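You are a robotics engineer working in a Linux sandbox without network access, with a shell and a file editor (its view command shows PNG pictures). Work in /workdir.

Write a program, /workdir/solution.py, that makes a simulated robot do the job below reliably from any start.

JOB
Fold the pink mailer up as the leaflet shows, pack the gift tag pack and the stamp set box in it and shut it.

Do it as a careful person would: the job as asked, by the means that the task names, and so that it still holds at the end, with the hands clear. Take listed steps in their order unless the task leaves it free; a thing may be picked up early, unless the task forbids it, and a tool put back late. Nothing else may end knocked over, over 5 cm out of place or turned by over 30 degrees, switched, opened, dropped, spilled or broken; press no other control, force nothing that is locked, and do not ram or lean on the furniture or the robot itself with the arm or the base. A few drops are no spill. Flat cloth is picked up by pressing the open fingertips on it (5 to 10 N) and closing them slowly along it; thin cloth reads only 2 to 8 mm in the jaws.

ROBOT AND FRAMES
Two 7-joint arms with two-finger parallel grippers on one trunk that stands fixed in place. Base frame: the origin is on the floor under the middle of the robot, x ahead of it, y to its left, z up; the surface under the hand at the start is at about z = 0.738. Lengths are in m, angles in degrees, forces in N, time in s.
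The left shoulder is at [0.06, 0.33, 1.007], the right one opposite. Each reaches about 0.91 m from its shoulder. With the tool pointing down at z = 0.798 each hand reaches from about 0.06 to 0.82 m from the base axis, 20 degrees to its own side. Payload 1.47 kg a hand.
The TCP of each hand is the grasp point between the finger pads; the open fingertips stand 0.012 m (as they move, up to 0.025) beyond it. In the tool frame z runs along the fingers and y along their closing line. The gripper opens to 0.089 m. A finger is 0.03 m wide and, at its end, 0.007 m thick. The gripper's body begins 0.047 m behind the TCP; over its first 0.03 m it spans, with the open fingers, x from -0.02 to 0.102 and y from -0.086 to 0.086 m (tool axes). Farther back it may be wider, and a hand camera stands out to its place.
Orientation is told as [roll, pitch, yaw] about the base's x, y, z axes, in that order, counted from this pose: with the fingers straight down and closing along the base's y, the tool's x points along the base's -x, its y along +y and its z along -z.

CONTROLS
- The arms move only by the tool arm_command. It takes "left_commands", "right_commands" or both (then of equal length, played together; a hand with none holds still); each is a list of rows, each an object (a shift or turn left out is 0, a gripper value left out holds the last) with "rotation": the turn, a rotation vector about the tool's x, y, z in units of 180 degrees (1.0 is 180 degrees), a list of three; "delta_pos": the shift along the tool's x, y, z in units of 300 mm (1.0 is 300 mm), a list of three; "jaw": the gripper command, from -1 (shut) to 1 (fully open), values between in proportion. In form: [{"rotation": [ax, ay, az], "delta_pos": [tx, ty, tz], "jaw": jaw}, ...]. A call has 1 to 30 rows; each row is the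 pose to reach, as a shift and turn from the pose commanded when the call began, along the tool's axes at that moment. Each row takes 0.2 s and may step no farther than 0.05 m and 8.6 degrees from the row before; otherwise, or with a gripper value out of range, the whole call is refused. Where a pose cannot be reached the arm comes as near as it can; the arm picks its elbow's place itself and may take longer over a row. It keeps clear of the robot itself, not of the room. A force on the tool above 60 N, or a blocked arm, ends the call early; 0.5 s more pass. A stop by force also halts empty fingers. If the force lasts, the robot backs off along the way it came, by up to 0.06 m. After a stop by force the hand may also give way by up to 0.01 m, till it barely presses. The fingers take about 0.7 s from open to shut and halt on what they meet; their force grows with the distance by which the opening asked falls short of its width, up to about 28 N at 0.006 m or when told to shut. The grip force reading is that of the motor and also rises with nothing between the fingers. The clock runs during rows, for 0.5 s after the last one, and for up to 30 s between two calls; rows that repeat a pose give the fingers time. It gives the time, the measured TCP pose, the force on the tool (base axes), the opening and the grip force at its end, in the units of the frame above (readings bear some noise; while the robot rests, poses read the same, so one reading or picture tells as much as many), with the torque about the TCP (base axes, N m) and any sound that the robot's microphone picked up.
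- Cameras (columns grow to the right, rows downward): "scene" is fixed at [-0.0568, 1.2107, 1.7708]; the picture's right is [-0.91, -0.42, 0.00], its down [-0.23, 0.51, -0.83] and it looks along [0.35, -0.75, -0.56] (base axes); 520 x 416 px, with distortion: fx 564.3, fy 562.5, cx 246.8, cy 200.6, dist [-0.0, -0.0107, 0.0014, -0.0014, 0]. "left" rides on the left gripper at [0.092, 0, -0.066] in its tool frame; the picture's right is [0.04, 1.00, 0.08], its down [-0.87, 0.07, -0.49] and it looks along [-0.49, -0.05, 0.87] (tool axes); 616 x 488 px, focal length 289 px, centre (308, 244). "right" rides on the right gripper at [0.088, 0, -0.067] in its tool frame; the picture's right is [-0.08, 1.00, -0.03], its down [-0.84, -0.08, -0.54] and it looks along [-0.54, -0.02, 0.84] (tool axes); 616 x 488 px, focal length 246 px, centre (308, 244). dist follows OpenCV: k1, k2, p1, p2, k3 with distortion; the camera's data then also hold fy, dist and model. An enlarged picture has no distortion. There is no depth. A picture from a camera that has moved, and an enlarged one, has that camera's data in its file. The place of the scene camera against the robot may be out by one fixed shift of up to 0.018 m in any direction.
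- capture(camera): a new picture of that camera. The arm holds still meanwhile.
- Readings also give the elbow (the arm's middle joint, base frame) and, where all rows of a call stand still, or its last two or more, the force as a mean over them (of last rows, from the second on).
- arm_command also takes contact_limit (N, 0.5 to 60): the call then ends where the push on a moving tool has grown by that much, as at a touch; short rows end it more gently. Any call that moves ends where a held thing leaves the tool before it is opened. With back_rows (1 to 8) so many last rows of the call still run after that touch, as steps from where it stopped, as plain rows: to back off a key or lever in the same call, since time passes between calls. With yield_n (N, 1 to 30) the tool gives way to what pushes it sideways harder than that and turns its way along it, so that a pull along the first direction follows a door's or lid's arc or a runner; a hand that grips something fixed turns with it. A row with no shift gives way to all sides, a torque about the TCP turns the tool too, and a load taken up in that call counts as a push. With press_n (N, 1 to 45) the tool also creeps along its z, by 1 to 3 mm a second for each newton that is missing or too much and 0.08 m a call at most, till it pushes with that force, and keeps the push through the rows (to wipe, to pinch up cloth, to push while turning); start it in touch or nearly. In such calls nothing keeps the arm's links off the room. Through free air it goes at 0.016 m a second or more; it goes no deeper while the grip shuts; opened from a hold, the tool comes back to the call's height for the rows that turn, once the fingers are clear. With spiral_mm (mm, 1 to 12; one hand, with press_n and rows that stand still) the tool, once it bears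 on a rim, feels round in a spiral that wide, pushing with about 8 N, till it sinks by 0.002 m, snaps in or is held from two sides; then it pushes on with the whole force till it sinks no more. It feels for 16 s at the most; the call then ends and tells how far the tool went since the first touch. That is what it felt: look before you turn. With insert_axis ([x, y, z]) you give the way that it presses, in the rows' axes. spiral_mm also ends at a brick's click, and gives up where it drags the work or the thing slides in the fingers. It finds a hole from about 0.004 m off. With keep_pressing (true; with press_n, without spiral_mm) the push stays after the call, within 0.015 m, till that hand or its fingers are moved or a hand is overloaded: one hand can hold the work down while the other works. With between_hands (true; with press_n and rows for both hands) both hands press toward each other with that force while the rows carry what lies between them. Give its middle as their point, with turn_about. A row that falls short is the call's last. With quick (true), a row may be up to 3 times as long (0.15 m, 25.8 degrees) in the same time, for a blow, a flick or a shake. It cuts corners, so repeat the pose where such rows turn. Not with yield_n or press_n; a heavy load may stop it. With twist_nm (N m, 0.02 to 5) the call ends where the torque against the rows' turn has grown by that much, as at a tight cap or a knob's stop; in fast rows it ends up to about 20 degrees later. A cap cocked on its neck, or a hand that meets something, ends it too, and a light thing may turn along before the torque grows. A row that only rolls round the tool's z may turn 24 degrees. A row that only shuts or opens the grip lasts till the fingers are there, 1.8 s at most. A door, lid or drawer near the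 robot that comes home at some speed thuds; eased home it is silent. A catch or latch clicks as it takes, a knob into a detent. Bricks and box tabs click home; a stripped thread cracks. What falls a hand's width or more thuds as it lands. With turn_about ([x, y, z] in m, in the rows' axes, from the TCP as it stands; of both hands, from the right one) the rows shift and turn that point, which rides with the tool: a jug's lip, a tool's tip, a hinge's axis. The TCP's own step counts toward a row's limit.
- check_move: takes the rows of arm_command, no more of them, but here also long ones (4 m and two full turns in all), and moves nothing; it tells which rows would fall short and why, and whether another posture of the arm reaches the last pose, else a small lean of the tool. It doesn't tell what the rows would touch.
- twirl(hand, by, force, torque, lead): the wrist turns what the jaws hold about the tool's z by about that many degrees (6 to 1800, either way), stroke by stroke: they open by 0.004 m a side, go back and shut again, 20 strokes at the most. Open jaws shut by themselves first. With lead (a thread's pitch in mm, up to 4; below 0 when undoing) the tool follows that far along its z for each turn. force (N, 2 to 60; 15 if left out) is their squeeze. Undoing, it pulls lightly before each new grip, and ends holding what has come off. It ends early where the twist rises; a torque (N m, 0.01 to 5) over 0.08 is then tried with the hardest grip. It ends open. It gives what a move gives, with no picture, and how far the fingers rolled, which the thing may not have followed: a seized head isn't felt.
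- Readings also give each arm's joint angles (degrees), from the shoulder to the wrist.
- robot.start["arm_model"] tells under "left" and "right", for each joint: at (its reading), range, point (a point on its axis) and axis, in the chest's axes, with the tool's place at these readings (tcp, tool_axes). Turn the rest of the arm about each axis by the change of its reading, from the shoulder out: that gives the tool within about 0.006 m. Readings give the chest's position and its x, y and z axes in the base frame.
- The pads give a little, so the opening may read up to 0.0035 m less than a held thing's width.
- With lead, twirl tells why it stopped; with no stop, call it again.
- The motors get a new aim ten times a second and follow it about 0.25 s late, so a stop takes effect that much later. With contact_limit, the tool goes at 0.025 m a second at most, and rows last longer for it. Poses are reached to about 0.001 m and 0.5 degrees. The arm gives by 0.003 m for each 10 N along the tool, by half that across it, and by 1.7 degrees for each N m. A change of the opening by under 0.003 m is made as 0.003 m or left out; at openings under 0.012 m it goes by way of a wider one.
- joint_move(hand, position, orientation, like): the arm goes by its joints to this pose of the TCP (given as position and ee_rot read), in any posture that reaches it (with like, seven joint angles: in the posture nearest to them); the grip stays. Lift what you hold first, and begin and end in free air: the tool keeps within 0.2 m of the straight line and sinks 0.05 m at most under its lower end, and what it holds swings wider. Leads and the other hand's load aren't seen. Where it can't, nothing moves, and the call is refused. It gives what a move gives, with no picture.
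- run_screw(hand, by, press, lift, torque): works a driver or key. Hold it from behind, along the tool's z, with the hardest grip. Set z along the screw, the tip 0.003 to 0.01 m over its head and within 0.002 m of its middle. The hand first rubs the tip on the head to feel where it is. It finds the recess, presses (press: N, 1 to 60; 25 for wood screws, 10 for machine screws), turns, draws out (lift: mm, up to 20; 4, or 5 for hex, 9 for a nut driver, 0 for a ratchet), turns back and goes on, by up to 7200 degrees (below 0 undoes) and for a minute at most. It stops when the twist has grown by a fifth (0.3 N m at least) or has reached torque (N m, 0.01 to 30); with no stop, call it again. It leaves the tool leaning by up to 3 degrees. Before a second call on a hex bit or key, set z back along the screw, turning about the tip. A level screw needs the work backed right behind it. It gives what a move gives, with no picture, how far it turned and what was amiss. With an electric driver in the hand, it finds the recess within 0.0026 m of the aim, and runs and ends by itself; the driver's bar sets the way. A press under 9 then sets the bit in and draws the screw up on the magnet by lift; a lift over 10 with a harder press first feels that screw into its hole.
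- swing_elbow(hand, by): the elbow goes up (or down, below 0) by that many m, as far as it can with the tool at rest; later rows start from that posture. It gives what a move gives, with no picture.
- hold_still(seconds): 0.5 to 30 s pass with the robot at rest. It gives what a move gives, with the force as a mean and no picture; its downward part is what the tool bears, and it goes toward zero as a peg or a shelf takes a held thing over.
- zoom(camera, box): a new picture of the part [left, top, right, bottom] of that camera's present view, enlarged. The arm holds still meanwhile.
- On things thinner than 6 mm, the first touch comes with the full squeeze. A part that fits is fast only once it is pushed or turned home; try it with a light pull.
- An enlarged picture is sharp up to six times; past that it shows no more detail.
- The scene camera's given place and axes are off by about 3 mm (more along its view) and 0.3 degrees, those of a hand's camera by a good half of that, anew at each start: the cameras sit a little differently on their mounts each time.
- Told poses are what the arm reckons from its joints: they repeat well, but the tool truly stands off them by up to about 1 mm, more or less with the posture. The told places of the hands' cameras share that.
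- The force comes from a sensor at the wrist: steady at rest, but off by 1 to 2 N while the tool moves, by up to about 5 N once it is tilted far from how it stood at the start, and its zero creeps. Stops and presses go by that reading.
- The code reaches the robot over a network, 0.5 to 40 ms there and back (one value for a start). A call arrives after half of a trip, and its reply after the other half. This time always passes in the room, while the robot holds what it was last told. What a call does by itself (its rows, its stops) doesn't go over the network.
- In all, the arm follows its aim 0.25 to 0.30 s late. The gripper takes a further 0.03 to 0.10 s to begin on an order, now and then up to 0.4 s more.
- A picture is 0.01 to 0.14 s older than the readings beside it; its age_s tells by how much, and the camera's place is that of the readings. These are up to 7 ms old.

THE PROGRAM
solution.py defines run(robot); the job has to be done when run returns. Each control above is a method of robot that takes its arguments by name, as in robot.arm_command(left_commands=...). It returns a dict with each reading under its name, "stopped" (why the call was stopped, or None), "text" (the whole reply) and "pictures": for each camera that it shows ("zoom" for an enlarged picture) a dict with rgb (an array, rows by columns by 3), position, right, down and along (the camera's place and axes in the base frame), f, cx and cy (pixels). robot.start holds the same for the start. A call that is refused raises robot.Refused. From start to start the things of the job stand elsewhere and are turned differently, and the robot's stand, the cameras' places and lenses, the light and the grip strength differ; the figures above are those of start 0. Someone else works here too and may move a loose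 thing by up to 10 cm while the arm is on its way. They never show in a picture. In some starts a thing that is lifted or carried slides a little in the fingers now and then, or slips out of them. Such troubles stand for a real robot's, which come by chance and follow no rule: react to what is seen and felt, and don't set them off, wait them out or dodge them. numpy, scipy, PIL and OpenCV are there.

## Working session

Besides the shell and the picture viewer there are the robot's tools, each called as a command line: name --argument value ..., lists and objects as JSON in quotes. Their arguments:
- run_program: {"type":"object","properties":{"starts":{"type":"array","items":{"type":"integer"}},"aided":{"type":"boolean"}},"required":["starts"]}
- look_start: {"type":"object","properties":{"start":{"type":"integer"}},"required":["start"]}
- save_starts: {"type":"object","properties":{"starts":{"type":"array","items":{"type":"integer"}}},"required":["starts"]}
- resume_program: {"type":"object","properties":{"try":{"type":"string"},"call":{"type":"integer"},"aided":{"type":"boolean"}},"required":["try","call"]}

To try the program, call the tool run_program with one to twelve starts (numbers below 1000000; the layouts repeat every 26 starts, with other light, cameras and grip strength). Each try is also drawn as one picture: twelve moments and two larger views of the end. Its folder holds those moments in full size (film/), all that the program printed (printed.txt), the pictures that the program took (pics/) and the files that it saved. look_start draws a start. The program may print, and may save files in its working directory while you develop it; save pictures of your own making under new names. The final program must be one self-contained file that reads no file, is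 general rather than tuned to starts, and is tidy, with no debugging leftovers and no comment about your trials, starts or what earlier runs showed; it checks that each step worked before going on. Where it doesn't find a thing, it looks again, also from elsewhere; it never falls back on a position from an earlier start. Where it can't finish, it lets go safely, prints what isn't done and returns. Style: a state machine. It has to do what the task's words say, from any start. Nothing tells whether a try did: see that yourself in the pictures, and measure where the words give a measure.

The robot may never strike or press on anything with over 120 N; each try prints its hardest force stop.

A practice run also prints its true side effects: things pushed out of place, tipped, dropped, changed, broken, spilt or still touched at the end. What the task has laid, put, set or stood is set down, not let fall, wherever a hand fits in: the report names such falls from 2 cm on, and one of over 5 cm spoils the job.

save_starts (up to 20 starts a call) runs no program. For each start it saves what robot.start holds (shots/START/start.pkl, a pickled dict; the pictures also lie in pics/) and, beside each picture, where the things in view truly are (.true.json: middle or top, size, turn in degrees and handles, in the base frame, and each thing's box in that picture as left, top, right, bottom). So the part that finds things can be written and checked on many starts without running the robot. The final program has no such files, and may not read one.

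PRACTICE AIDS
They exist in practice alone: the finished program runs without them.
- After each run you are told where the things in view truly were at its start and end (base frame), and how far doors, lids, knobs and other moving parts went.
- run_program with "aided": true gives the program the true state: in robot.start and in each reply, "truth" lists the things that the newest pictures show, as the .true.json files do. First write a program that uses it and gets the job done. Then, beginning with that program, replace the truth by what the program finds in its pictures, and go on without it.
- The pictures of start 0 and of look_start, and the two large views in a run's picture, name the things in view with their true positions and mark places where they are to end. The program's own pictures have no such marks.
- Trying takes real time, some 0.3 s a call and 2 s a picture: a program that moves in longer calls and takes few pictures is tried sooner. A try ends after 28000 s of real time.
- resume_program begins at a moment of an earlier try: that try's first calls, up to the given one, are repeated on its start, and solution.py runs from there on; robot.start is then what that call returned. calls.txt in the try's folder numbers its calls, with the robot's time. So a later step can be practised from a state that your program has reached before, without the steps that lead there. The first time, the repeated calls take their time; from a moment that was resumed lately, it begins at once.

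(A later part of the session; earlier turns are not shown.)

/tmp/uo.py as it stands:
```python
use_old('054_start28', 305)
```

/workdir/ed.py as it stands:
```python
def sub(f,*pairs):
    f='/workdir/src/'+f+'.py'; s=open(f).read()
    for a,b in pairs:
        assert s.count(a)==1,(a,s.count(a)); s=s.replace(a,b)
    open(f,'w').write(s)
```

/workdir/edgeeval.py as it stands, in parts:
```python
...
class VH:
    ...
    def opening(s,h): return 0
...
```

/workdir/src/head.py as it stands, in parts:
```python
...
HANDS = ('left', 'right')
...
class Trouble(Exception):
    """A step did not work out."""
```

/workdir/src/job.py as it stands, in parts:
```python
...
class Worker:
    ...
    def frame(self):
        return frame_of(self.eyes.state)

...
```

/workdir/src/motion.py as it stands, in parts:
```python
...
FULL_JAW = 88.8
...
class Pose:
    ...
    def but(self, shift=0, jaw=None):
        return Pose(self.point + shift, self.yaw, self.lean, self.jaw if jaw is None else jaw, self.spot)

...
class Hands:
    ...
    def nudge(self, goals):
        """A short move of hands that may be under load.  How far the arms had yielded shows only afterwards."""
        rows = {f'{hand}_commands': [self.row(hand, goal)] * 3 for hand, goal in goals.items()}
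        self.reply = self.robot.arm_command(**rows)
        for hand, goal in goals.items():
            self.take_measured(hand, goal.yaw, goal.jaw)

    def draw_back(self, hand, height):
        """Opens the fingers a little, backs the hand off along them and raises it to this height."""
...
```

```bash
cd /workdir && cat src/job.py
```

```text
# ---------------------------------------------------------------- working on the mailer

TURN_DEPTH = 170                # how far from the table's edge the blank's hub lies while it is turned
REACH = 670                     # level distance from its shoulder up to which a hand can stand upright
HAND_LENGTH = 290               # from the fingertips to the wrist
ASIDE = 140                     # how far the mailer is drawn away from a hand that comes in low from the side
GRIP_HEIGHT = 8                 # of the fingertips over an item's bottom
VANTAGES = ((200, 500, 360), (320, 480, 340), (130, 560, 340), (260, 400, 380))


def about_hub(hub, heading):
    return Frame(Frame(hub, heading).to_base(-HUB), heading)


class Worker:
    """The robot at the table.  edge lies on the table's near edge; bench is where the mailer is worked on."""

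    def __init__(self, robot):
        self.hands = Hands(robot)
        self.eyes = Eyes(robot, self.hands)
        self.shoulder = {hand: np.array(robot.start['arm_model'][hand]['point'][1][:2]) * 1000 for hand in HANDS}
        self.vantages = itertools.cycle(VANTAGES)
        self.edge = self.bench = self.holder = None
        self.items, self.packed, self.rolled, self.barred_way = {}, {}, set(), 0
        self.overfold = {'front wall': 149, 'back wall': 150.5}

    @property
    def frame(self):
        return frame_of(self.eyes.state)

    def angle(self, panel):
        return self.eyes.state.get(panel, 0)

    def overhang(self, v):
        return -self.edge.from_base(self.frame.to_base([0, v, 0]))[1]

    def distance(self, hand, point):
        return np.linalg.norm(point[:2] - self.shoulder[hand])

    def nearer_first(self, point):
        return sorted(HANDS, key=lambda hand: self.distance(hand, point))

    def go(self, hand, *poses, **options):
        return self.hands.move({hand: list(poses)}, **options)

    # looking

    def from_above(self, vantage):
        self.leave_front_wall()
        room = Frame([0, 0, self.eyes.state['z']], 0)
        self.hands.travel({hand: [room.pose(hand, *vantage, 180, near=17)] * 3 for hand in HANDS})
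        return self.eyes.views(HANDS)

    def lookout(self, hand):
        u = self.bench.from_base(self.frame.origin)[0] * SIDE[hand]
        folded_up = self.angle(f'{hand} outer wall') / 90
        return self.bench.pose(hand, u + 150, 15, 200 + 30 * folded_up, 270, out=20 + 13 * folded_up)

    def aside(self, hand):
        """Where an idle hand leaves the other one room over the mailer."""
        return self.lookout(hand).but(self.bench.axes[:, 0] * SIDE[hand] * 130)

    def from_the_sides(self):
        free = [hand for hand in HANDS if hand != self.holder]
        self.hands.travel({hand: [self.lookout(hand)] * 3 for hand in free})
        for hand in free:
            self.hands.raise_elbow(hand)
        return self.eyes.views(free)

    def watch(self):
        self.eyes.measure(self.from_the_sides()); seen(self, self.eyes.loose)

    @contextlib.contextmanager
    def folding(self, angles):
        """Brackets the strokes that are to leave panels at these angles, and measures what they did."""
        self.eyes.loose = list(angles)
        yield
        self.eyes.expect(angles=angles)
        self.watch()
        self.eyes.loose = []

    def confirm(self, *hands):
        """A last look before a hand meets the mailer."""
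        moved = self.eyes.measure(self.eyes.views(hands)); seen(self)
        if moved > 8:
            raise Trouble('the mailer has been moved')

    def find_bench(self, views):
        self.edge = find_edge(views, self.frame.to_base(HUB))
        depth = np.clip(500 + self.edge.from_base([0, 0, 0])[1], 110, 190)
        self.bench = Frame(self.edge.to_base([0, depth, 0]), self.edge.heading)

    def survey(self):
        for hand in HANDS:
            self.hands.raise_elbow(hand)
        views = self.from_above(next(self.vantages))
        self.eyes.find_flat(views)
        self.find_bench(views)
        views += self.from_the_sides()
        self.eyes.calibrate(views)
        self.hands.have_touched.clear()
        self.find_bench(views); log('edge', self.edge.origin, self.edge.heading); seen(self)
        self.items = {name: find_item(views, name, self.frame.origin[2]) for name in ITEMS}

    def locate(self, name):
        """The item as it was last seen.  Where it has been lost, it is searched for."""
        for vantage in VANTAGES:
            self.items[name] = self.items[name] or find_item(self.from_above(vantage), name, self.frame.origin[2])
            if self.items[name]:
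                return self.items[name]
        raise Trouble(f'the {name} is not to be seen')

    # moving the flat blank

    def in_reach(self, hand, pose):
        return 260 < self.distance(hand, pose.point - pose.axes[:, 2] * HAND_LENGTH) < REACH + 20

    def at_rim(self, hand, rim, frames):
        """Poses that keep the shut fingertips at a stretch of the flat blank's rim as it passes through frames.

        The hand leans toward its shoulder where the arm's length asks for it, but never back: it would ride up.
        """
        places = [Frame(frame.to_base(rim[0]), frame.heading + bearing(rim[1]) - 90) for frame in frames]
        halves, poses = round((150 + SIDE[hand] * places[len(places) // 2].heading) / 180), []
        for place in places:
            distance = self.distance(hand, place.origin)
            lean = np.interp(distance, [REACH, REACH + 90], [0, 18])
            out, back, _ = place.from_base([*self.shoulder[hand], 0]) * lean / distance
            poses.append(place.pose(hand, 0, 0, 0, 180 * halves, out=out * SIDE[hand], near=max(-back, 3),
                                    spot=(15.5 * (-1) ** halves, 0, 0)))
        return poses

    def slide(self, frames, rims, pins):
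        """Pushes the flat blank through these frames by its rim, {hand: stretch}, pinned by {hand: pose}."""
        paths = {hand: self.at_rim(hand, rim, frames) for hand, rim in rims.items()}
        beside = {hand: paths[hand][0].but(self.frame.axes @ rims[hand][1] * 8 + Z * 7) for hand in rims}
        self.hands.travel({hand: [pose.but(Z * 100)] * 3 for hand, pose in {**beside, **pins}.items()})
        self.confirm(*HANDS)
        for hand, pose in pins.items():
            self.hands.press(hand, pose, 7)
        self.hands.move({hand: [pose] for hand, pose in beside.items()})
        self.hands.move({hand: [pose] * 8 for hand, pose in beside.items()}, press_n=4)
        for hand, pose in beside.items():
            self.hands.touched(hand, self.frame.from_base(pose.point - pose.tcp + self.hands.pose[hand].tcp)[2]); log('touched', hand[0], '%.1f' % (self.frame.origin[2] + self.hands.height_error[hand]))
        self.hands.move({hand: path + path[-1:] for hand, path in paths.items()}, stride=8, press_n=4); st(self, 'slid %.0f %s' % (frames[-1].heading - frames[0].heading, {h: n[0][:2] for h, n in rims.items()}))
        self.hands.lift(*HANDS)
        self.eyes.expect(frames[-1])
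        self.watch()

    def swivel(self, turn):
        """Turns the flat blank about a pinned point, as far as one stroke goes, and so draws it to TURN_DEPTH."""
        hub = self.frame.to_base(HUB)
        shift = (self.edge.to_base([0, TURN_DEPTH, 0]) - hub) * [1, 1, 0]
        most = 50 if abs(shift @ self.edge.axes[:, 1]) > 25 else 110
        angles = np.arange(min(abs(turn) + 3, most), 8, -8) * np.sign(turn)
        for angle, share in itertools.product(angles, (1, 0.4, 0)):
            arm = shift / 2 + np.cross(Z, shift) / 2 / math.tan(math.radians(angle / 2))
            pole = hub + arm * share * CORE / max(np.linalg.norm(arm), CORE)
            frames = [Frame(pole + rotation(Z * part) @ (self.frame.origin - pole), self.frame.heading + part)
                      for part in np.linspace(0, angle, 12)]
            for (spot, normal), hand in itertools.product(RIMS, HANDS):
                track = np.array([frame.to_base(spot + 5 * normal) for frame in frames])
                lever = np.cross(self.frame.axes @ normal, track[0] - pole)[2] * np.sign(turn)
                if (lever > 120 and ((track - pole) @ self.edge.axes[:, 0] * SIDE[hand]).min() > 10
                        and self.edge.from_base(track)[:, 1].min() > 15
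                        and all(self.in_reach(hand, pose) for pose in self.at_rim(hand, (spot, normal), frames))):
                    pin = Frame(pole, self.edge.heading).pose(OTHER[hand], 0, 0, BOARD, 270, out=25, spot=(15, 0, 0))
                    return self.slide(frames, {hand: (spot, normal)}, {OTHER[hand]: pin})
        self.barred_way = np.sign(turn)
        raise Trouble('the hands cannot reach round the blank this way')

    def line_up(self):
        """One stroke toward having the front wall hang over the table's edge."""
        turn = wrap(self.edge.heading + 180 - self.frame.heading)
        if abs(turn) > 15:
            return self.swivel(turn - 360 * self.barred_way if turn * self.barred_way > 45 else turn)
        start = self.frame.to_base(HUB)
        end = self.edge.to_base([self.edge.from_base(start)[0], 129, 0])
        way = np.sign((start - end) @ self.frame.axes[:, 1])
        frames = [about_hub(start + (end - start) * share, self.frame.heading + turn * share)
                  for share in np.linspace(0, 1, 5)]
        return self.slide(frames, {hand: (np.array([-SIDE[hand] * 175, way * 50, 0]), way * Y) for hand in HANDS}, {})

    # the front and back walls

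    def pusher_and_holder(self):
        return sorted(HANDS, key=lambda hand: abs(self.distance(hand, self.edge.to_base([0, 100, 0])) - 510))

    def crease(self, hand, arc, wall):
        """Holds a wall so far over that it springs back to upright, and farther each time that it has not."""
        def reached():
            tcp, axes = self.hands.measured(hand)
            return 180 - math.degrees(math.asin(min((self.frame.from_base(tcp + axes @ [15, 0, 24])[2] - 2.8) / 50, 1)))
        goal = self.overfold[wall]
        for depth in (2, 4, 5, 6, 7, 8, 9, 10):
            self.go(hand, arc(min(reached() + 5, goal)).but(-Z * depth))
            if reached() > goal or np.linalg.norm(self.hands.force(hand)) > 32:
                break
        if reached() < 135:
            raise Trouble('the wall did not fold over')
        self.overfold[wall] += 3
        self.hands.wait(7); st(self, 'held %.0f' % reached())
        self.go(hand, arc(reached()), arc(130), stride=8)

    def sidelong(self, hand):
        """The lean that keeps the wrist of a hand at the table's edge between the bases of the arms."""
        return SIDE[hand] * np.clip(self.edge.to_base([0, -180, 0])[1] * 0.15, -24, 24)

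    def fold_front_wall(self):
        pusher, holder = self.pusher_and_holder()
        sidelong = self.sidelong(pusher) - 4

        def tip(v, z, near=33, out=sidelong, u=25):
            return self.frame.turned(180).pose(pusher, u, v, z, 180, out, near, spot=(15, 0, 0))

        def arc(angle):
            radius = np.interp(angle, [30, 60], [52, 50])
            return tip(-54 - radius * cos(angle), 1.5 + radius * sin(angle),
                       np.interp(angle, [30, 80, 125], [33, 45, 26]), np.interp(angle, [85, 125], [sidelong, 0]))

        def hold(z):
            return self.frame.turned(180).pose(holder, 22, 42, z, 180, near=-14, jaw=65, spot=(14, 0, 0))
        self.hands.travel({pusher: [tip(-128, 170, 20), tip(-128, 70)],
                           holder: [self.hands.pose[holder], *[hold(40)] * 3]})
        self.confirm(*HANDS)
        self.hands.press(holder, hold(3), 24); st(self, 'press')
        self.go(pusher, tip(-125, 10))
        if not self.go(pusher, tip(-124, -14), stride=5, contact_limit=12):
            self.edge = None
            raise Trouble("the table's edge is not where it was seen")
        with self.folding({'front wall': 88, 'left front ear': -20, 'right front ear': -20}):
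            self.go(pusher, *map(arc, range(-16, 135, 15)), stride=20); st(self, 'folded')
            self.crease(pusher, arc, 'front wall')
            self.go(pusher, arc(115), arc(95), arc(76), tip(-105, 90), tip(-110, 120, 12, 0, 115))
            self.hands.lift(holder)
            self.go(holder, hold(110))

    def wall_grip(self, hand, angle, jaw, height=28, out=20, frame=None):
        return (frame or self.frame).pose(hand, 33, 54 + height * cos(angle), 1.5 + height * sin(angle), 270,
                                          out=out, near=angle - 90, jaw=jaw)

    def grip_front_wall(self, hand, **how):
        def at(jaw, height=28):
            return self.wall_grip(hand, self.angle('front wall'), jaw, height, **how)
        self.hands.travel({hand: [at(40, 90)] * 3})
        self.confirm(*HANDS)
        self.holder = hand
        self.go(hand, at(40), at(0), at(0)); st(self, 'gripped %.1f' % self.hands.opening(hand))
        if not 0.8 < self.hands.opening(hand) < 6:
            raise Trouble('the front wall is not between the fingers')

    def leave_front_wall(self, angle=87, out=20):
        hand, self.holder = self.holder, None
        if hand:
            self.go(hand, *[self.wall_grip(hand, angle, jaw, height, out)
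                            for jaw, height in ((0, 28), (40, 28), (40, 28), (40, 90))]); st(self, 'left')
            self.watch()

    def turn_round(self):
        """Drags the blank round by its front wall till the lid hangs over the table's edge."""
        hand, idle = self.nearer_first(self.edge.to_base([0, 290, 0]))
        heading = wrap(self.frame.heading - 90 * SIDE[hand]) + 90 * SIDE[hand]
        self.hands.travel({idle: [self.aside(idle)]})
        self.grip_front_wall(hand, out=0, frame=Frame(self.frame.origin, heading))
        overhang = np.interp(-self.edge.from_base([0, 0, 0])[1], [330, 450], [32, 70])
        frames = [about_hub(self.edge.to_base([0, TURN_DEPTH, 0]), part)
                  for part in np.linspace(heading, self.edge.heading, 24)]
        frames.append(about_hub(self.edge.to_base([0, 227 - overhang, 0]), self.edge.heading))
        self.go(hand, *[self.wall_grip(hand, 100, 0, out=0, frame=frame) for frame in frames], swing=8.5, holding=True); st(self, 'turned')
        self.eyes.expect(frames[-1])
        self.leave_front_wall(92, out=0)

    def fold_back_wall(self):
        """Pushes from under the tuck flap, and draws in only once the lid is steep, or the lid's crease would give."""
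        pusher, holder = self.pusher_and_holder()
        sidelong = self.sidelong(pusher) + 4

        def tip(v, z, u=-50, near=50, out=0):
            return self.frame.pose(pusher, u, v, z, 180, out, near, spot=(15, 0, 0))

        def arc(angle):
            radius = np.interp(angle, [0, 30, 60, 82, 92, 105, 115, 125], [204, 207, 206, 185, 150, 100, 70, 50])
            return tip(-54 - radius * cos(angle), 1.5 + radius * sin(angle), np.interp(angle, [90, 115], [-30, -50]),
                       np.interp(angle, [30, 65, 100, 130], [33, 50, 50, 26]),
                       np.interp(angle, [70, 115], [sidelong, 0]))
< truncated lines 286-305 >
... toward this hand's side."""
        if self.holder != hand:
            self.leave_front_wall()
            self.grip_front_wall(hand)
        self.eyes.expect(Frame(self.bench.to_base([SIDE[hand] * aside, 0, 0]), self.bench.heading), {'front wall': 88})
        self.hands.move({hand: [self.wall_grip(hand, 88, 0)], OTHER[hand]: [self.lookout(OTHER[hand])] * 3},
                        holding=True)
        self.hands.raise_elbow(OTHER[hand]); st(self, 'held')
        self.confirm(OTHER[hand])

    def fold_ears(self, pusher):
        def tip(u, v, z=24):
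            return self.frame.pose(pusher, u, v, z, 180, out=np.interp(u, [110, 160], [55, 42]))
        self.hold(OTHER[pusher])
        self.hands.travel({pusher: [tip(160, 0, 60)]})
        stroke = [(160, 112), (110, 112), (118, 88), (118, 70), (110, 45), (93, 23), (75, 9), (60, 13), (55, 21)]
        with self.folding({f'{pusher} back ear': 85, f'{pusher} front ear': 85}):
            for way in (-1, 1):
                self.go(pusher, tip(160, 0, 30), *[tip(u, way * v) for u, v in stroke]); st(self, 'ear folded')
                self.hands.wait(2)
                self.go(pusher, tip(60, way * 13), tip(110, way * 13))
            self.go(pusher, tip(160, 0, 60))

    def raise_back_wall(self, pusher):
        """Pushes the lid upright by its wing, so that the back ear fits under the side wall's top."""
        def tip(u, v):
            return self.frame.pose(pusher, u, v, 125, 180, out=55)
        self.hands.travel({pusher: [tip(165, 0), tip(165, -115)]})
        self.go(pusher, tip(112, -115), *[tip(112, -58)] * 3, tip(112, -80), tip(170, -80)); st(self, 'lid pushed')
        self.eyes.expect(angles={'back wall': 88})

    def roll_side_wall(self, pusher):
        """Rolls a side wall over the ears.  Returns whether its tabs clicked home and it bears a finger."""
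        holder = OTHER[pusher]

        def tip(u, z, out=45, jaw=0):
            return self.frame.pose(pusher, u, 4, z, 180, out=out, near=-5, jaw=jaw, spot=(0, 0, 1))

        def arc(angle, radius=106, **how):
            return tip(88.3 + radius * cos(angle), 1.5 + radius * sin(angle), **how)

        def pinch(u, z):
            return tip(u, z, -8, 96.5 - u)
        self.hold(holder, 50 if self.angle(f'{holder} outer wall') > 80 else 25)
        self.raise_back_wall(pusher)
        self.hands.heard = ''
        panels = self.eyes.loose = [f'{pusher} {part}' for part in ('outer wall', 'wall top', 'inner wall')]
        if pusher in self.rolled:
            self.go(pusher, tip(165, 110), tip(115, 78, 36, 54), tip(60, 74, 30, 54), tip(52, 66, 24, 52)); st(self, 'level')
        else:
            tipped = self.wall_grip(holder, 88, 0).swung(self.frame.to_base([SIDE[holder] * 89, 0, 0]),
                                                         self.frame.axes[:, 1] * SIDE[holder] * 9)
            self.hands.move({holder: [tipped], pusher: [tip(234, 70, 36), tip(234, 9, 36)]}, holding=True); st(self, 'lifted')
            self.go(pusher, tip(196, 9), holding=True)
            self.hands.move({holder: [self.wall_grip(holder, 89, 0)], pusher: [arc(12), arc(20)]}, holding=True); st(self, 'lowered')
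            self.go(pusher, arc(32), arc(45), arc(60, 100), arc(75, 98, out=42, jaw=25), arc(88, 96, out=40, jaw=50),
                    tip(74, 94, 36, 54), tip(60, 82, 30, 54), tip(52, 66, 24, 54)); st(self, 'level')
            self.rolled.add(pusher)
        for _ in range(5):
            self.go(pusher, tip(50, 53, 16, 50), tip(48, 40, 7, 46), tip(48, 27, -3, 45),
                    pinch(55.5, 19), pinch(61, 15), stride=8); st(self, 'down')
            if self.hands.force(pusher)[2] > 10:
                continue
            # The tabs jam on the floor unless the fingertip rises as it pushes them toward their slots.
            self.go(pusher, pinch(69, 19), *[pinch(80, 21)] * 2, stride=2.5); st(self, 'g')
            self.go(pusher, tip(82, 21, -8, 12), *[tip(86, z, -8, 4) for z in (21, 21, 21, 21, 21, 16, 12, 12)]); st(self, 'i')
            self.go(pusher, *[pinch(66, 15)] * 3); st(self, 'j')
            if 'click' in self.hands.heard:
                break
        self.go(pusher, tip(70, 16, 0, 30), tip(70, 80, 0, 30), tip(81, 80, 0, 0))
        self.hands.press(pusher, tip(81, 66, 0, 0), 18); st(self, 'pressed %.0f' % self.frame.from_base(self.hands.pose[pusher].point)[2])
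        latched = 'click' in self.hands.heard and self.frame.from_base(self.hands.pose[pusher].point)[2] > 56
        self.hands.lift(pusher)
        self.go(pusher, tip(81, 90, 0, 0), tip(130, 120, 10, 0))
        self.eyes.expect(angles=zip(panels, (90, 90, 90) if latched else (50, 52, 62)))
        self.eyes.expect(angles={f'{pusher} front ear': 90, f'{pusher} back ear': 90})
        self.eyes.loose = [] if latched else panels[:1]
        return latched

    # the items

    def inside(self, item):
        return (np.abs(self.frame.from_base(item.frame.origin)[:2]) < [80, 52]).all()

    def hand_for(self, item):
        return 'right' if self.bench.from_base(item.frame.origin)[0] > 0 else 'left'

    def take(self, name):
        """Grips an item across its width.  Returns the hand and the item."""
        def at(z, jaw):
            return item.frame.pose(hand, 0, 0, z, 180, out, near, jaw=item.width + jaw)
        item = self.locate(name)
        hand = self.hand_for(item)
        ground, out, near, play = 0, 0, -5, 26
        if self.inside(item):
            ground, out, near, play = BOARD, -0.2 * SIDE[hand] * self.frame.from_base(item.frame.origin)[0], -9, 10
            self.hands.travel({OTHER[hand]: [self.aside(OTHER[hand])]})
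        for _ in range(3):
            self.hands.travel({hand: [at(200, play)]})
            self.hands.travel({hand: [at(70, play)] * 4})
            aim, item = item, find_item(self.eyes.views([hand]), name, self.frame.origin[2] + ground)
            self.items[name] = item; seen_item(self, name, item)
            if not item:
                raise Trouble(f'the {name} is no longer where it was')
            item.frame = aim.frame.moved(item.frame.origin, wrap(item.frame.heading - aim.frame.heading, 180))
            if np.abs(item.corners() - aim.corners()).max() < 25:
                break
        self.go(hand, at(30, play))
        if not self.go(hand, at(GRIP_HEIGHT + 3, play), stride=5, contact_limit=8):
            raise Trouble(f'a finger met something beside the {name}')
        self.go(hand, *[at(GRIP_HEIGHT, -4)] * 3); st(self, 'gripped %.0f' % self.hands.reply[hand + '_finger_force'])
        if not -3 < self.hands.opening(hand) - item.width < 6:
            raise Trouble(f'the {name} is not between the fingers')
        self.hands.load[hand] = self.hands.pose[hand]
        return hand, item

    def set_down(self, hand, pose):
        """Lowers the item in this hand till it rests, which it should at this pose, and lets go of it."""
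        self.go(hand, pose.but(-Z * 4), stride=4, contact_limit=4.5, holding=True); st(self, 'down %.0f' % (self.hands.pose[hand].point[2] - pose.point[2]))
        here = self.hands.pose[hand].but(Z, jaw=pose.jaw + 9)
        if here.point[2] > pose.point[2] + ITEM_HEIGHT + 3:
            raise Trouble('the item met something on its way down')
        del self.hands.load[hand]
        self.go(hand, here, here, here, here.but(Z * 100))

    def way_out(self, name):
        """The shift that takes this item out of the room that the blank sweeps as it is turned and pushed."""
        u, v, _ = self.edge.from_base(self.locate(name).corners()).T
        lack = np.sqrt(np.maximum((SWEEP + 8) ** 2 - (v - np.clip(v, 100, 200)) ** 2, 0)) - u * np.sign(u.sum())
        return self.edge.axes[:, 0] * np.sign(u.sum()) * max(lack.max(), 0)

    def clear(self, name):
        hand, item = self.take(name)
        held = self.hands.pose[hand]
        shift = self.way_out(name) + self.edge.axes[:, 0] * SIDE[hand] * 6
        self.go(hand, held.but(Z * 6), held.but(Z * 6 + shift), holding=True)
        self.set_down(hand, held.but(shift))
        self.items[name] = find_item(self.eyes.views([hand]), name, self.frame.origin[2])
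        self.watch()

    def look_inside(self, hand, name):
        """Notes the item as packed where it lies in one half of the mailer, clear of the wings and the tuck flap."""
        above, here = self.frame.pose(hand, -35, 8, 190, 270), self.hands.pose[hand]
        self.hands.travel({hand: [here.but(Z * (above.point - here.point)), *[above] * 3],
                           OTHER[hand]: [self.aside(OTHER[hand])]})
        item = self.items[name] = find_item(self.eyes.views([hand]), name, self.frame.origin[2] + BOARD); seen_item(self, name, item)
        if item:
            u, v, _ = self.frame.from_base(item.corners()).T
            if np.abs(u).max() < 74 and np.abs(v + 5).max() < 55 and (self.packed or u.min() * u.max() > 0):
                self.packed[name] = u.mean()
        self.watch()

    def past_the_wing(self, pose, other):
        """The pose at which the way between one over the mailer and another one has passed the lid's wing."""
        across = self.frame.axes[:, 0]
        return pose.but(across * np.clip((other.point - pose.point) @ across, -180, 180))

    def pack(self, name):
        self.leave_front_wall()
        hand, item = self.take(name)
        held = self.hands.pose[hand]
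        way = -1 if any(u * SIDE[hand] > 0 for u in self.packed.values()) else 1
        self.eyes.measure(self.eyes.views([OTHER[hand]]))
        self.eyes.filled = True

        def put(height, slid=0):
            return self.frame.pose(hand, way * (58 - item.width / 2), item.length / 2 - 48 - slid, GRIP_HEIGHT + height,
                                   180, out=-6 * way, near=-9, jaw=held.jaw)
        self.hands.move({hand: [held.but(Z * 80), self.past_the_wing(put(82, -9), held), put(82, -9), put(77), put(77)],
                         OTHER[hand]: [self.aside(OTHER[hand])]}, holding=True); st(self, 'above')
        carried = find_item(self.eyes.views([hand]), name, self.frame.origin[2] + 77); seen_item(self, name, carried)
        slid = (carried.frame.origin - put(77).point) @ self.frame.axes[:, 1] + 4 if carried else 0; log('slid %.1f' % slid)
        slid -= np.clip(slid, -3, 3)
        self.confirm(hand)
        self.go(hand, put(72, slid), holding=True)
        self.set_down(hand, put(BOARD, slid))
        self.look_inside(hand, name)

    # the lid

    def fold_tuck(self, pusher):
        def on_tuck(angle, u=44, jaw=0):
            upright = self.frame.pose(pusher, u, -58, 178 + u * .36, 90, out=70, jaw=jaw)
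            return upright.swung(self.frame.to_base([0, -58, 166.5]), self.frame.axes[:, 0] * -angle)
        self.hold(OTHER[pusher], ASIDE)
        self.hands.travel({pusher: [on_tuck(0, 130, 70)] * 2})
        with self.folding({'tuck flap': 62}):
            self.go(pusher, on_tuck(0, jaw=70), *[on_tuck(0)] * 3); st(self, 'tuck gripped')
            self.go(pusher, *map(on_tuck, np.linspace(0, 122, 12))); st(self, 'tuck folded')
            self.go(pusher, *map(on_tuck, np.linspace(122, 66, 5)), *[on_tuck(66, jaw=40)] * 2, on_tuck(66, 130, 40))

    def fold_wing(self, pusher):
        def tip(u, v, jaw=0, z=118):
            return self.frame.pose(pusher, u, v - 56, z, 90, out=72, jaw=jaw, spot=(0, 0, -1))
        self.hold(OTHER[pusher], ASIDE)
        self.hands.travel({pusher: [tip(160, 0, z=175), tip(145, -40, z=160)]})
        with self.folding({f'{pusher} lid wing': 92}):
            self.go(pusher, tip(112, -40), tip(112, -5), tip(107, 14, 25), tip(95, 28, 50), tip(77, 34, 60)); st(self, 'wing up')
            self.go(pusher, tip(55, 27, 50), tip(45, 18, 30), *[tip(45, 11, 13)] * 2); st(self, 'wing pinched')
            self.hands.wait(3)
            self.go(pusher, tip(50, 25, 45), tip(75, 30, 50), tip(120, 30, 50))

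    def shut(self):
        """Closes the lid with the tuck flap caged between the fingers, against the other hand as a stop."""
        pusher, holder = self.nearer_first(self.bench.origin)
        ajar = max(self.angle('lid'), 0)
        if ajar < 10:
            self.hold(self.holder or pusher)
        self.leave_front_wall()

        def behind(u, v, z):
            place = Frame(self.frame.to_base([SIDE[holder] * u, v, 0]), self.frame.heading - SIDE[holder] * 24)
            return place.pose(holder, 0, 0, z, 180, out=55, spot=(15.5, 0, 0))

        def cage(lid, tuck, near=0, lift=0, jaw=None):
            lid += ajar * (1 - lid / 69)
            v = 104.6 * sin(lid) + 30 * sin(lid + tuck) - 1.5 * cos(lid + tuck)
            z = 104.6 * cos(lid) + 30 * cos(lid + tuck) + 1.5 * sin(lid + tuck)
            jaw = jaw or (v * cos(lid) - z * sin(lid) + 1.5) / cos(lid + near)
            return self.frame.pose(pusher, 0, v - 54, z + 62.3 + lift, 270, near=near, jaw=jaw, spot=(0, 0, 1))

        def top(v, z, jaw=75, near=-5):
            return self.frame.pose(pusher, 0, v, z, 270, near=near, jaw=jaw, spot=(0, 0, -1))
        self.hands.travel({holder: [behind(190, -20, 170), behind(170, -90, 120), *[behind(120, -90, 60)] * 2]})
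        self.confirm(pusher)
        self.go(holder, behind(0, -80, 35), behind(0, -57, 35)); st(self, 'behind')
        self.hands.travel({pusher: [self.lookout(pusher).but(jaw=65), *[cage(0, 60, lift=45, jaw=65)] * 2]})
        with self.folding({'lid': 91, 'tuck flap': 90}):
            self.go(pusher, cage(-2, 60, jaw=65), cage(3, 85, jaw=65), cage(10, 105, jaw=55), cage(12, 107), stride=15); st(self, 'caged')
            self.go(pusher, cage(20, 112), cage(32, 118), cage(45, 123, -5), stride=15); st(self, 'half')
            self.go(pusher, cage(58, 125, -10), stride=15); st(self, 'over')
            self.go(pusher, cage(69, 122, -12), stride=10); st(self, 'entered')
            self.go(pusher, top(-4, 76), stride=3); st(self, 'in')
            self.go(pusher, top(-3, 65), stride=10); st(self, 'down')
            self.go(pusher, top(-2, 90), top(35, 90, 0, 0)); st(self, 'up')
            self.hands.press(pusher, top(35, 64, 0, 0), 10); st(self, 'pressed %.0f' % self.frame.from_base(self.hands.pose[pusher].point)[2])
            self.hands.lift(pusher)
            self.go(pusher, top(35, 130, 0, 0))
            self.go(holder, behind(0, -80, 35), behind(120, -90, 110))

    # letting go

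    def let_go(self):
        """Puts back what is carried, opens the fingers and draws both hands back and up."""
        for hand, taken in list(self.hands.load.items()):
            if self.hands.opening(hand) > taken.jaw + 1:
                raised = self.hands.pose[hand].but(Z * (taken.point[2] + 80 - self.hands.pose[hand].point[2]))
                self.go(hand, raised, self.past_the_wing(raised, taken), taken.but(Z * 80), taken.but(Z * 25))
                self.set_down(hand, taken)
        self.hands.load, self.holder = {}, None
        for hand in HANDS:
            self.hands.draw_back(hand, self.frame.origin[2] + 200)
```

```bash
cd /workdir && sed -n 284,308p src/job.py; cat src/xq.py; cat x.sh; ls runs | tail -8; tail -30 runs/068_start16/log.txt; cat src/dev.py
```

```text
                       np.interp(angle, [30, 65, 100, 130], [33, 50, 50, 26]),
                       np.interp(angle, [70, 115], [sidelong, 0]))

        def hold(z, u=164):
            return self.frame.pose(holder, u, 8, z, 270, out=35, jaw=55, spot=(15, 0, 0))
        self.hands.travel({pusher: [tip(-270, 130, 30, 20, sidelong / 2), tip(-286, 60, -30, 33, sidelong)],
                           holder: [hold(130), *[hold(90)] * 3]})
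        self.confirm(*HANDS)
        self.hands.press(holder, hold(3), 22); st(self, 'press side')
        with self.folding({'back wall': 88, 'left back ear': -20, 'right back ear': -20}):
            self.go(pusher, tip(-283, -15, -30, 33, sidelong), arc(-4.5), *map(arc, range(8, 83, 8))); st(self, 'upright')
            self.go(pusher, *map(arc, (82, 92, 105, 115, 125, 130)), stride=20); st(self, 'folded')
            self.crease(pusher, arc, 'back wall')
            self.go(pusher, tip(-38, 46), tip(-58, 48), tip(-100, 48), tip(-170, 90, 30, 15)); st(self, 'released')
            self.hands.lift(holder)
            self.go(holder, hold(100, 185))
            self.hands.travel({pusher: [tip(-160, 140, 180, 10), self.frame.pose(pusher, 220, -90, 170, 200, near=10)]})

    # the ears and the side walls

    def hold(self, hand, aside=0):
        """Takes the mailer by its front wall and sets it on the bench, so far toward this hand's side."""
        if self.holder != hand:
            self.leave_front_wall()
            self.grip_front_wall(hand)
# one injected trouble in the middle of each stroke
_st = st; _todo = ['slid', 'folded', 'turned', 'ear folded', 'lowered', 'g', 'caged']
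_todo += ['tuck', 'wing']
def st(job, tag, full=False):
    _st(job, tag, full)
    for t in _todo:
        if tag == t or tag.startswith(t + ' '):
            _todo.remove(t); raise Trouble('injected at ' + t)
#!/bin/bash
# x.sh PATCH [try call] : dev build with a patch file on top
cd /workdir; ./mk.sh "src/head.py src/dev.py src/motion.py src/model.py src/vision.py src/eyes.py src/job.py src/machine.py $1" $2 $3
063_start17
063_start18
064_start18
065_start18
066_start16
066_start18
067_start16
068_start16
#326 458s gripped 2.7 L:F(1 -1 3)e(-0 0 1) M(510 85 748) -4 t0
#327 462s held L:F(1 1 2)e(-0 -0 1) M(503 37 750) -4 t2
#329 464s left M(506 37 748) -4 t0
  #335 gift  [-327.    1.   -0.] err[-2. -1. -1.] -1 t0
#338 473s gripped 12 L:w47.1 M(506 37 748) -4 t0
#340 477s above L:w47.1 M(506 37 748) -4 t0
  #341 gift  [-35. -13.  77.] err[-2. -7. -2.] -0 t7
slid -2.3
#344 483s down 3 L:w47.1 M(507 36 748) -4 t0
  #347 gift  [-34.  -5.   3.] err[ 1.  1. -1.] -0 t0
  #352 stamp None
  #361 stamp [289.  33.  -0.] err[-1.  0. -0.] -0 t0
#364 504s gripped 14 R:w46.5 M(507 36 748) -4 t0
#366 510s above R:w46.5 M(507 36 748) -4 t0
  #367 stamp [ 35. -11.  77.] err[-0. -2. -0.] 1 t7
slid 1.9
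#370 515s down 3 R:w46.5 M(507 36 748) -4 t0
  #373 stamp [33. -8.  3.] err[-2.  1. -0.] 0 t0
#380 526s gripped 2.7 R:F(-0 0 3)e(-0 -0 2) M(507 36 749) -4 t1 fw=91
#381 528s held R:F(1 -1 4)e(1 1 -0) M(496 -104 749) -4 t1 fw=90
#384 534s tuck gripped R:F(-0 -0 5)e(0 1 -0) M(496 -103 749) -3 t1 lid=-2
#384 534s TROUBLE fold_tuck>st: injected at tuck R:F(-0 -0 5)e(0 1 -0) M(496 -103 749) -3 t1 bw=90 fw=89 lfe=90 liw=91 llw=1 lid=-2 rbe=90 rfe=90 riw=90 row=90 rwt=89 tf=1
#394 545s TROUBLE watch>measure: the mailer does not look as it should L:F(1 0 -1)e(1 1 -0) M(464 -113 862) 175 t68 bw=91 fw=89 lbe=90 lfe=90 liw=91 llw=1 low=90 lwt=88 lid=-1 rlw=1 rwt=89 tf=-2
#397 550s TROUBLE watch>measure: the mailer does not look as it should L:F(1 -0 -2)e(1 -0 -0) M(461 -113 862) 177 t68 bw=90 fw=89 lbe=90 lfe=90 liw=91 llw=1 low=90 lwt=88 lid=-1 rlw=1 rwt=89 tf=-2
#400 555s TROUBLE watch>measure: the mailer does not look as it should L:F(1 0 -1)e(1 -0 -0) M(463 -112 861) 177 t67 bw=90 fw=89 lbe=90 lfe=90 liw=91 llw=1 low=90 lwt=88 lid=-1 rlw=1 rwt=89 tf=-2
#403 560s TROUBLE watch>measure: the mailer does not look as it should L:F(1 -0 -2)e(-1 -0 -0) M(464 -112 861) 176 t68 bw=90 fw=89 lbe=90 lfe=90 liw=91 llw=1 low=90 lwt=88 lid=-1 rlw=1 rwt=89 tf=-2
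#406 565s TROUBLE watch>measure: the mailer does not look as it should L:F(1 0 -1)e(0 1 -0) M(462 -113 862) 177 t68 bw=90 fw=89 lbe=90 lfe=90 liw=91 llw=1 low=90 lwt=88 lid=-1 rlw=1 rwt=89 tf=-2
ARM l u336 z443 j3 109 j4 168 j5 91 j7 135
ARM r u410 z375 j3 26 j4 154 j5 91 j7 134
real time 818
# ---- development only
_log = open('log.txt', 'w')
def log(*a): print(*a, file=_log, flush=True)
np.set_printoptions(precision=1, suppress=True, linewidth=200)
def truth(r): return {t['name'].replace('pink mailer ', '').replace('left', 'R').replace('right', 'left').replace('R', 'right'): t for t in r.get('truth', [])}
def short(n): return ''.join(w[0] for w in n.split()) if ' ' in n else n
_seen = {}
def angles(r, full=False):
    t = truth(r); m = t.get('pink mailer'); out = []
    if m: out.append('M(%.0f %.0f %.0f) %.0f t%d' % (*np.array(m['centre']) * 1000, wrap(m['yaw'] - 90), m['tilt']))
    for k, v in sorted(t.items()):
        if 'now' in v and (abs(v['now'] - _seen.get(k, 0)) > 1.4 or full):
            _seen[k] = v['now']; out.append(f"{short(k)}={v['now']:.0f}")
    return ' '.join(out)
def st(job, tag, full=False):
    H = job.hands; s = f"#{CALL[0]} {H.reply['time_s']:.0f}s {tag}"
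    for h in HANDS:
        A = Frame([0, 0, 0], wrap(job.frame.heading, 180)).axes; F = H.force(h) @ A; e = (H.measured(h)[0] - H.pose[h].tcp) @ A
        if np.linalg.norm(F) > 1.5 or np.linalg.norm(e) > 2: s += ' %s:F(%.0f %.0f %.0f)e(%.0f %.0f %.0f)' % (h[0].upper(), *F, *e)
        if abs(H.opening(h) - H.pose[h].jaw) > 3.5: s += ' %s:w%.1f' % (h[0].upper(), H.opening(h))
    extra = [l[:150] for l in H.reply['text'].split('\n') if l and not l.startswith(('left_', 'right_', 'chest', 'time_s', 'left joints', 'right joints', 'the forces', 'force', 'mean'))]
    extra = [e for e in extra if 'as much as was asked' not in e]
    log(s, angles(TRUTH[0] or H.reply, full), *extra)
    if HOOK: HOOK[0](tag)
HOOK = []; CALL = [0]; TRUTH = [{}]



ALL = {}
def seen(job, panels=()):
    S = job.eyes.state; m = ALL.get('pink mailer'); out = ''
    if m and m['call'] > CALL[0] - 3:
        e = (np.array([S['x'], S['y'], S['z'] + 1.6]) - np.array(m['centre']) * 1000) @ job.frame.axes; dh = wrap(S['heading'] - m['yaw'] + 90)
        if abs(e).max() > 2.4 or abs(dh) > 1.4: out += ' ERR(%.0f %.0f %.0f) %.0f' % (*e, dh)
    for p in panels: out += ' %s=%.0f/%s' % (short(p), S[p], ('%.0f' % ALL[p]['now'] + '?' * (ALL[p]['call'] < CALL[0] - 2)) if p in ALL else '')
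    if job.eyes.misfit > .08: out += ' mis%.2f' % job.eyes.misfit
    if out: log('  #%d see' % CALL[0] + out)
def seen_item(job, name, item):
    t = ALL.get(name); out = 'None' if item is None else '%s' % job.frame.from_base(item.frame.origin).round()
    if t and item: out += ' err%s %.0f t%d' % (((item.frame.origin + Z * 8.5 - np.array(t['centre']) * 1000) @ job.frame.axes).round(), wrap(item.frame.heading - t['yaw'], 90), t['tilt'])
    log('  #%d %s' % (CALL[0], name[:5]), out)
def where(e):
    import traceback; return '>'.join(f.name for f in traceback.extract_tb(e.__traceback__)[2:])
def guard(job, state, visits):
    JOB[:] = [job]
    limit = dict(SURVEY=3, LINE_UP=11, FRONT_WALL=3, BACK_WALL=4, EARS=4, SIDE_WALLS=6, PACK=6, FLAPS=5, SHUT=3, DONE=1, RECOVER=3)
    n = visits[State.RECOVER, state]
    if visits[state, state] >= limit[state.name] + 3 * n or n >= 3: raise RuntimeError('guard ' + state.name)


def arms(job):
    """how far out and how low the elbows and how near to their limits the joints came"""
    for h in HANDS:
        Q = np.array([r[h + '_joint angles'] for r in REPLIES[6:]]); P = job.edge.from_base(np.array([r[h + '_elbow'] for r in REPLIES[6:]]) * 1000)
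        log('ARM', h[0], 'u%.0f z%.0f' % ((P[:, 0] * SIDE[h]).max(), P[:, 2].min()), 'j3 %.0f j4 %.0f j5 %.0f j7 %.0f' % tuple(abs(Q).max(0)[[2, 3, 4, 6]]))
REPLIES = []; JOB = []
```

```bash
cd /workdir && python3 - <<'E'
from ed import sub
sub('motion',('''        for step in range(12):
            pose = self.pose[hand]
            if pose.point[2] > height - 10:
                break
            self.nudge({hand: pose.but(jaw=min(pose.jaw + 15, FULL_JAW)) if step == 0
                        else pose.but(-pose.axes[:, 2] * 30 if step < 5 else Z * 30)})
''','''        self.nudge({hand: self.pose[hand].but(jaw=min(self.opening(hand) + 15, FULL_JAW))})
        for step in range(11):
            pose = self.pose[hand]
            if step > 1 and pose.point[2] > height - 10:
                break
            self.nudge({hand: pose.but(-pose.axes[:, 2] * 30 if step < 4 else Z * 30)})
'''))
sub('job',('''        self.hands.load, self.holder = {}, None
        for hand in HANDS:
            self.hands.draw_back(hand, self.frame.origin[2] + 200)
''','''        hands = sorted(HANDS, key=lambda hand: hand == self.holder)
        self.hands.load, self.holder = {}, None
        for hand in hands:
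            self.hands.draw_back(hand, self.frame.origin[2] + 200)
'''))
E
cat > src/xq2.py <<'E'
_st = st; _todo = ['tuck gripped', 'wing pinched', 'caged']
def st(job, tag, full=False):
    _st(job, tag, full)
    if tag in _todo:
        _todo.remove(tag); raise Trouble('injected at ' + tag)
E
cat r.sh; cat src/shim.py; cat mk.sh
```

```text
#!/bin/bash
# r.sh TRY CALL [patch] : dev build that replays TRY's own methods up to CALL and goes on with the present ones
cd /workdir; echo "use_old('$1', $2)" > /tmp/uo.py
./mk.sh "src/head.py src/dev.py src/motion.py src/model.py src/vision.py src/eyes.py src/job.py src/machine.py src/xold.py /tmp/uo.py $3" $1 $2

# ---- development only: record replies, replay them up to a resumed call
import pickle as _pk, os as _os, time as _time
class _Shim:
    def __init__(self, robot, old, upto):
        self._r = robot; self.Refused = robot.Refused; self._old = []; self._n = 0
        self._f = open('rec.pkl', 'wb')
        if old:
            with open(f'/workdir/runs/{old}/rec.pkl', 'rb') as f:
                self._old = [_pk.load(f) for _ in range(upto + 1)]
        self.start = self._old.pop(0)[1] if old else robot.start
        self._put('start', self.start)
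    def _put(self, name, r): _pk.dump((name, r), self._f); self._f.flush()
    def __getattr__(self, name):
        def call(**kw):
            self._n += 1; CALL[0] = self._n
            if self._old:
                n, r = self._old.pop(0)
                assert n == name, f'replay differs at call {self._n}: {n} vs {name}'
                if not self._old: log('=== RESUMED')
            else:
                try: r = getattr(self._r, name)(**kw)
                except self.Refused as e: r = str(e)
            self._put(name, r)
            if isinstance(r, str): raise self.Refused(r)
            if 'left_elbow' in r: REPLIES.append({k: v for k, v in r.items() if 'elbow' in k or 'joint' in k})
            if 'truth' in r: TRUTH[0] = r; ALL.update({k: {**v, 'call': self._n} for k, v in truth(r).items()})
            return r
        return call
_run = run
def run(robot):
    t0 = _time.time()
    try: _run(_Shim(robot, *RESUME))
    except Exception as e:
        import traceback; log('EXC', repr(e), [f'{f.name}:{f.lineno}' for f in traceback.extract_tb(e.__traceback__)])
    finally: JOB and arms(JOB[0]); log('real time %.0f' % (_time.time() - t0))
#!/bin/bash
# mk.sh "files" [try call]
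cd /workdir; cat $1 src/shim.py > solution.py
if [ -n "$2" ]; then echo "RESUME = ('$2', $3)" >> solution.py; else echo "RESUME = (None, 0)" >> solution.py; fi
python3 -c "import ast;ast.parse(open('solution.py').read())"
```

```bash
cd /workdir && cat src/xold.py; grep -n "RESUMED\|tuck\|held" runs/066_start18/log.txt | cut -c1-100 | tail -12; ls runs/066_start18
```

```text
def use_old(run, upto):
    """until call upto, the methods are those of that run"""
    src = open(f'/workdir/runs/{run}/solution.py').read(); import re as _re
    for cls in ('Hands', 'Eyes', 'Worker', 'Job'):
        m = _re.search(r'^class %s\b.*?(?=^\S)' % cls + '', src[src.index('class ' + cls):].replace('class ' + cls, 'class ' + cls, 1) , _re.S | _re.M)
        a = src.index('\nclass ' + cls); a = src.index('\n', a + 1); b = a + _re.search(r'\n\S', src[a:]).start()
        ns = {}; exec('class O:' + src[a:b], globals(), ns); C = globals()[cls]
        for name, old in vars(ns['O']).items():
            if callable(old) and not name.startswith('__'):
                new = vars(C).get(name, old)
                setattr(C, name, (lambda o, n: lambda *a, **k: (o if CALL[0] < upto else n)(*a, **k))(old, new))
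27:#102 152s held 153 L:F(-6 -2 24)e(3 3 -1) R:F(3 -3 13)e(-0 3 9) M(607 -14 744) 13 t0 bw=150 lbe=-
32:#117 170s held M(516 -28 744) 12 t0 bw=84
41:#137 199s held L:F(1 -0 2)e(-0 0 1) M(514 -27 744) 11 t0
45:#149 221s held L:F(1 0 2)e(-0 -0 0) M(509 -3 744) 12 t0 rfe=87
65:#181 274s held M(526 -77 746) 12 t2
78:#201 306s held M(515 -28 745) 11 t1
102:#252 369s held R:F(-1 -1 -0)e(1 -0 0) M(486 108 746) 12 t2
104:#255 375s tuck gripped R:F(-2 -1 0)e(0 -0 -0) M(486 109 745) 12 t1 lid=-2
105:#256 380s tuck folded L:F(-1 -2 0)e(-0 -1 -0) R:F(-1 -1 4)e(1 0 2) M(486 109 744) 12 t0 lid=3 tf
107:#260 388s held M(486 109 744) 12 t0 lid=1
115:#277 414s held M(544 -165 745) 11 t1
120:#286 432s held M(516 -28 744) 11 t0 fw=88 lid=-1
calls.txt
film
film.png
log.txt
pics
printed.txt
rec.pkl
solution.py
```

```bash
cd /workdir && head -3 runs/066_start18/log.txt; ./r.sh 066_start18 252 src/xq2.py
```

```text
edge [366.9 -57.8 744.3] 11.5
  #10 stamp [  -8. -329.   -0.] err[-2. -1. -2.] -0 t0
#13 17s gripped 12 R:w44.9 M(623 39 744) 82 t0
```

resume_program --try "066_start18" --call 252 --aided true

```text
start 18: the program ran to its end; ended at 369 s after 0 calls; force stops 0; side effects: swap box front is still touched; picture: runs/069_start18/film.png
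truly, at the start (base frame, m): pink mailer middle [0.623, 0.039, 0.744], turned 172.0 degrees; gift tag pack middle [0.541, 0.344, 0.751], turned 83.0 degrees; pink mailer inside top [0.622, 0.035, 0.745], turned 172.0 degrees; stamp set box middle [0.57, -0.285, 0.751], turned -12.0 degrees; pink mailer right front ear middle [0.527, 0.136, 0.744], turned to -0.0 degrees (shut 90.0, open 0.0); pink mailer right inner wall middle [0.438, 0.065, 0.744], turned to 0.0 degrees (shut 90.0, open 0.0); pink mailer right wall top middle [0.471, 0.06, 0.744], turned to 0.0 degrees (shut 90.0, open 0.0); pink mailer right outer wall middle [0.505, 0.056, 0.744], turned to -0.0 degrees (shut 90.0, open 0.0); pink mailer front wall middle [0.635, 0.122, 0.744], turned to 0.0 degrees (shut 90.0, open 0.0); pink mailer right back ear middle [0.504, -0.028, 0.744], turned to 0.0 degrees (shut 90.0, open 0.0); pink mailer left front ear middle [0.742, 0.106, 0.744], turned to -0.0 degrees (shut 90.0, open 0.0); pink mailer back wall middle [0.611, -0.045, 0.744], turned to -0.0 degrees (shut 90.0, open 0.0)
truly, at the end (base frame, m): pink mailer middle [0.486, 0.108, 0.746], turned 102.0 degrees; gift tag pack middle [0.476, 0.138, 0.756], turned 101.0 degrees; pink mailer inside top [0.482, 0.108, 0.747], turned 102.0 degrees; stamp set box middle [0.482, 0.072, 0.756], turned -79.0 degrees; pink mailer front wall middle [0.54, 0.119, 0.774], turned to 89.7 degrees (shut 90.0, open 0.0); pink mailer right front ear middle [0.5, 0.198, 0.774], turned to 89.5 degrees (shut 90.0, open 0.0); pink mailer right inner wall middle [0.471, 0.188, 0.777], turned to 89.1 degrees (shut 90.0, open 0.0); pink mailer right wall top middle [0.471, 0.192, 0.807], turned to 90.3 degrees (shut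 90.0, open 0.0); pink mailer right outer wall middle [0.47, 0.195, 0.776], turned to 89.5 degrees (shut 90.0, open 0.0); pink mailer right back ear middle [0.44, 0.186, 0.776], turned to 89.5 degrees (shut 90.0, open 0.0); pink mailer back wall middle [0.434, 0.098, 0.778], turned to 89.5 degrees (shut 90.0, open 0.0); pink mailer left front ear middle [0.534, 0.031, 0.774], turned to 89.5 degrees (shut 90.0, open 0.0); pink mailer lid middle [0.437, 0.098, 0.861], turned to 0.5 degrees (shut 90.0, open 0.0); pink mailer left inner wall middle [0.504, 0.029, 0.777], turned to 88.4 degrees (shut 90.0, open 0.0); pink mailer left wall top middle [0.506, 0.025, 0.807], turned to 91.0 degrees (shut 90.0, open 0.0); pink mailer right lid wing middle [0.417, 0.196, 0.861], turned to 1.2 degrees (shut 90.0, open 0.0)
truly, parts that move: pink mailer right front ear turns from 90 (shut) to 0 (open) degrees: -0 at the start, -30.6 to 153.8 on the way, 89.5 at the end; pink mailer right inner wall turns from 90 (shut) to 0 (open) degrees: 0 at the start, 0 to 106.3 on the way, 89.1 at the end; pink mailer right wall top turns from 90 (shut) to 0 (open) degrees: 0 at the start, -0.4 to 99.4 on the way, 90.3 at the end; pink mailer right outer wall turns from 90 (shut) to 0 (open) degrees: -0 at the start, -0 to 90.4 on the way, 89.5 at the end; pink mailer front wall turns from 90 (shut) to 0 (open) degrees: 0 at the start, 0 to 147.6 on the way, 89.7 at the end; pink mailer right back ear turns from 90 (shut) to 0 (open) degrees: 0 at the start, -33.1 to 146.6 on the way, 89.5 at the end; pink mailer left front ear turns from 90 (shut) to 0 (open) degrees: -0 at the start, -30.6 to 154.1 on the way, 89.5 at the end; pink mailer back wall turns from 90 (shut) to 0 (open) degrees: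 -0 at the start, -0 to 149.7 on the way, 89.5 at the end
While folding the back wall: the right hand fell short of its place
While letting go and looking again: the left hand fell short of its place
```

```bash
cd /workdir && tail -3 runs/069_start18/log.txt | cut -c1-300; ./x.sh src/xq2.py
```

```text
ARM l u456 z339 j3 14 j4 134 j5 25 j7 107
ARM r u253 z465 j3 53 j4 164 j5 89 j7 104
real time 4
```

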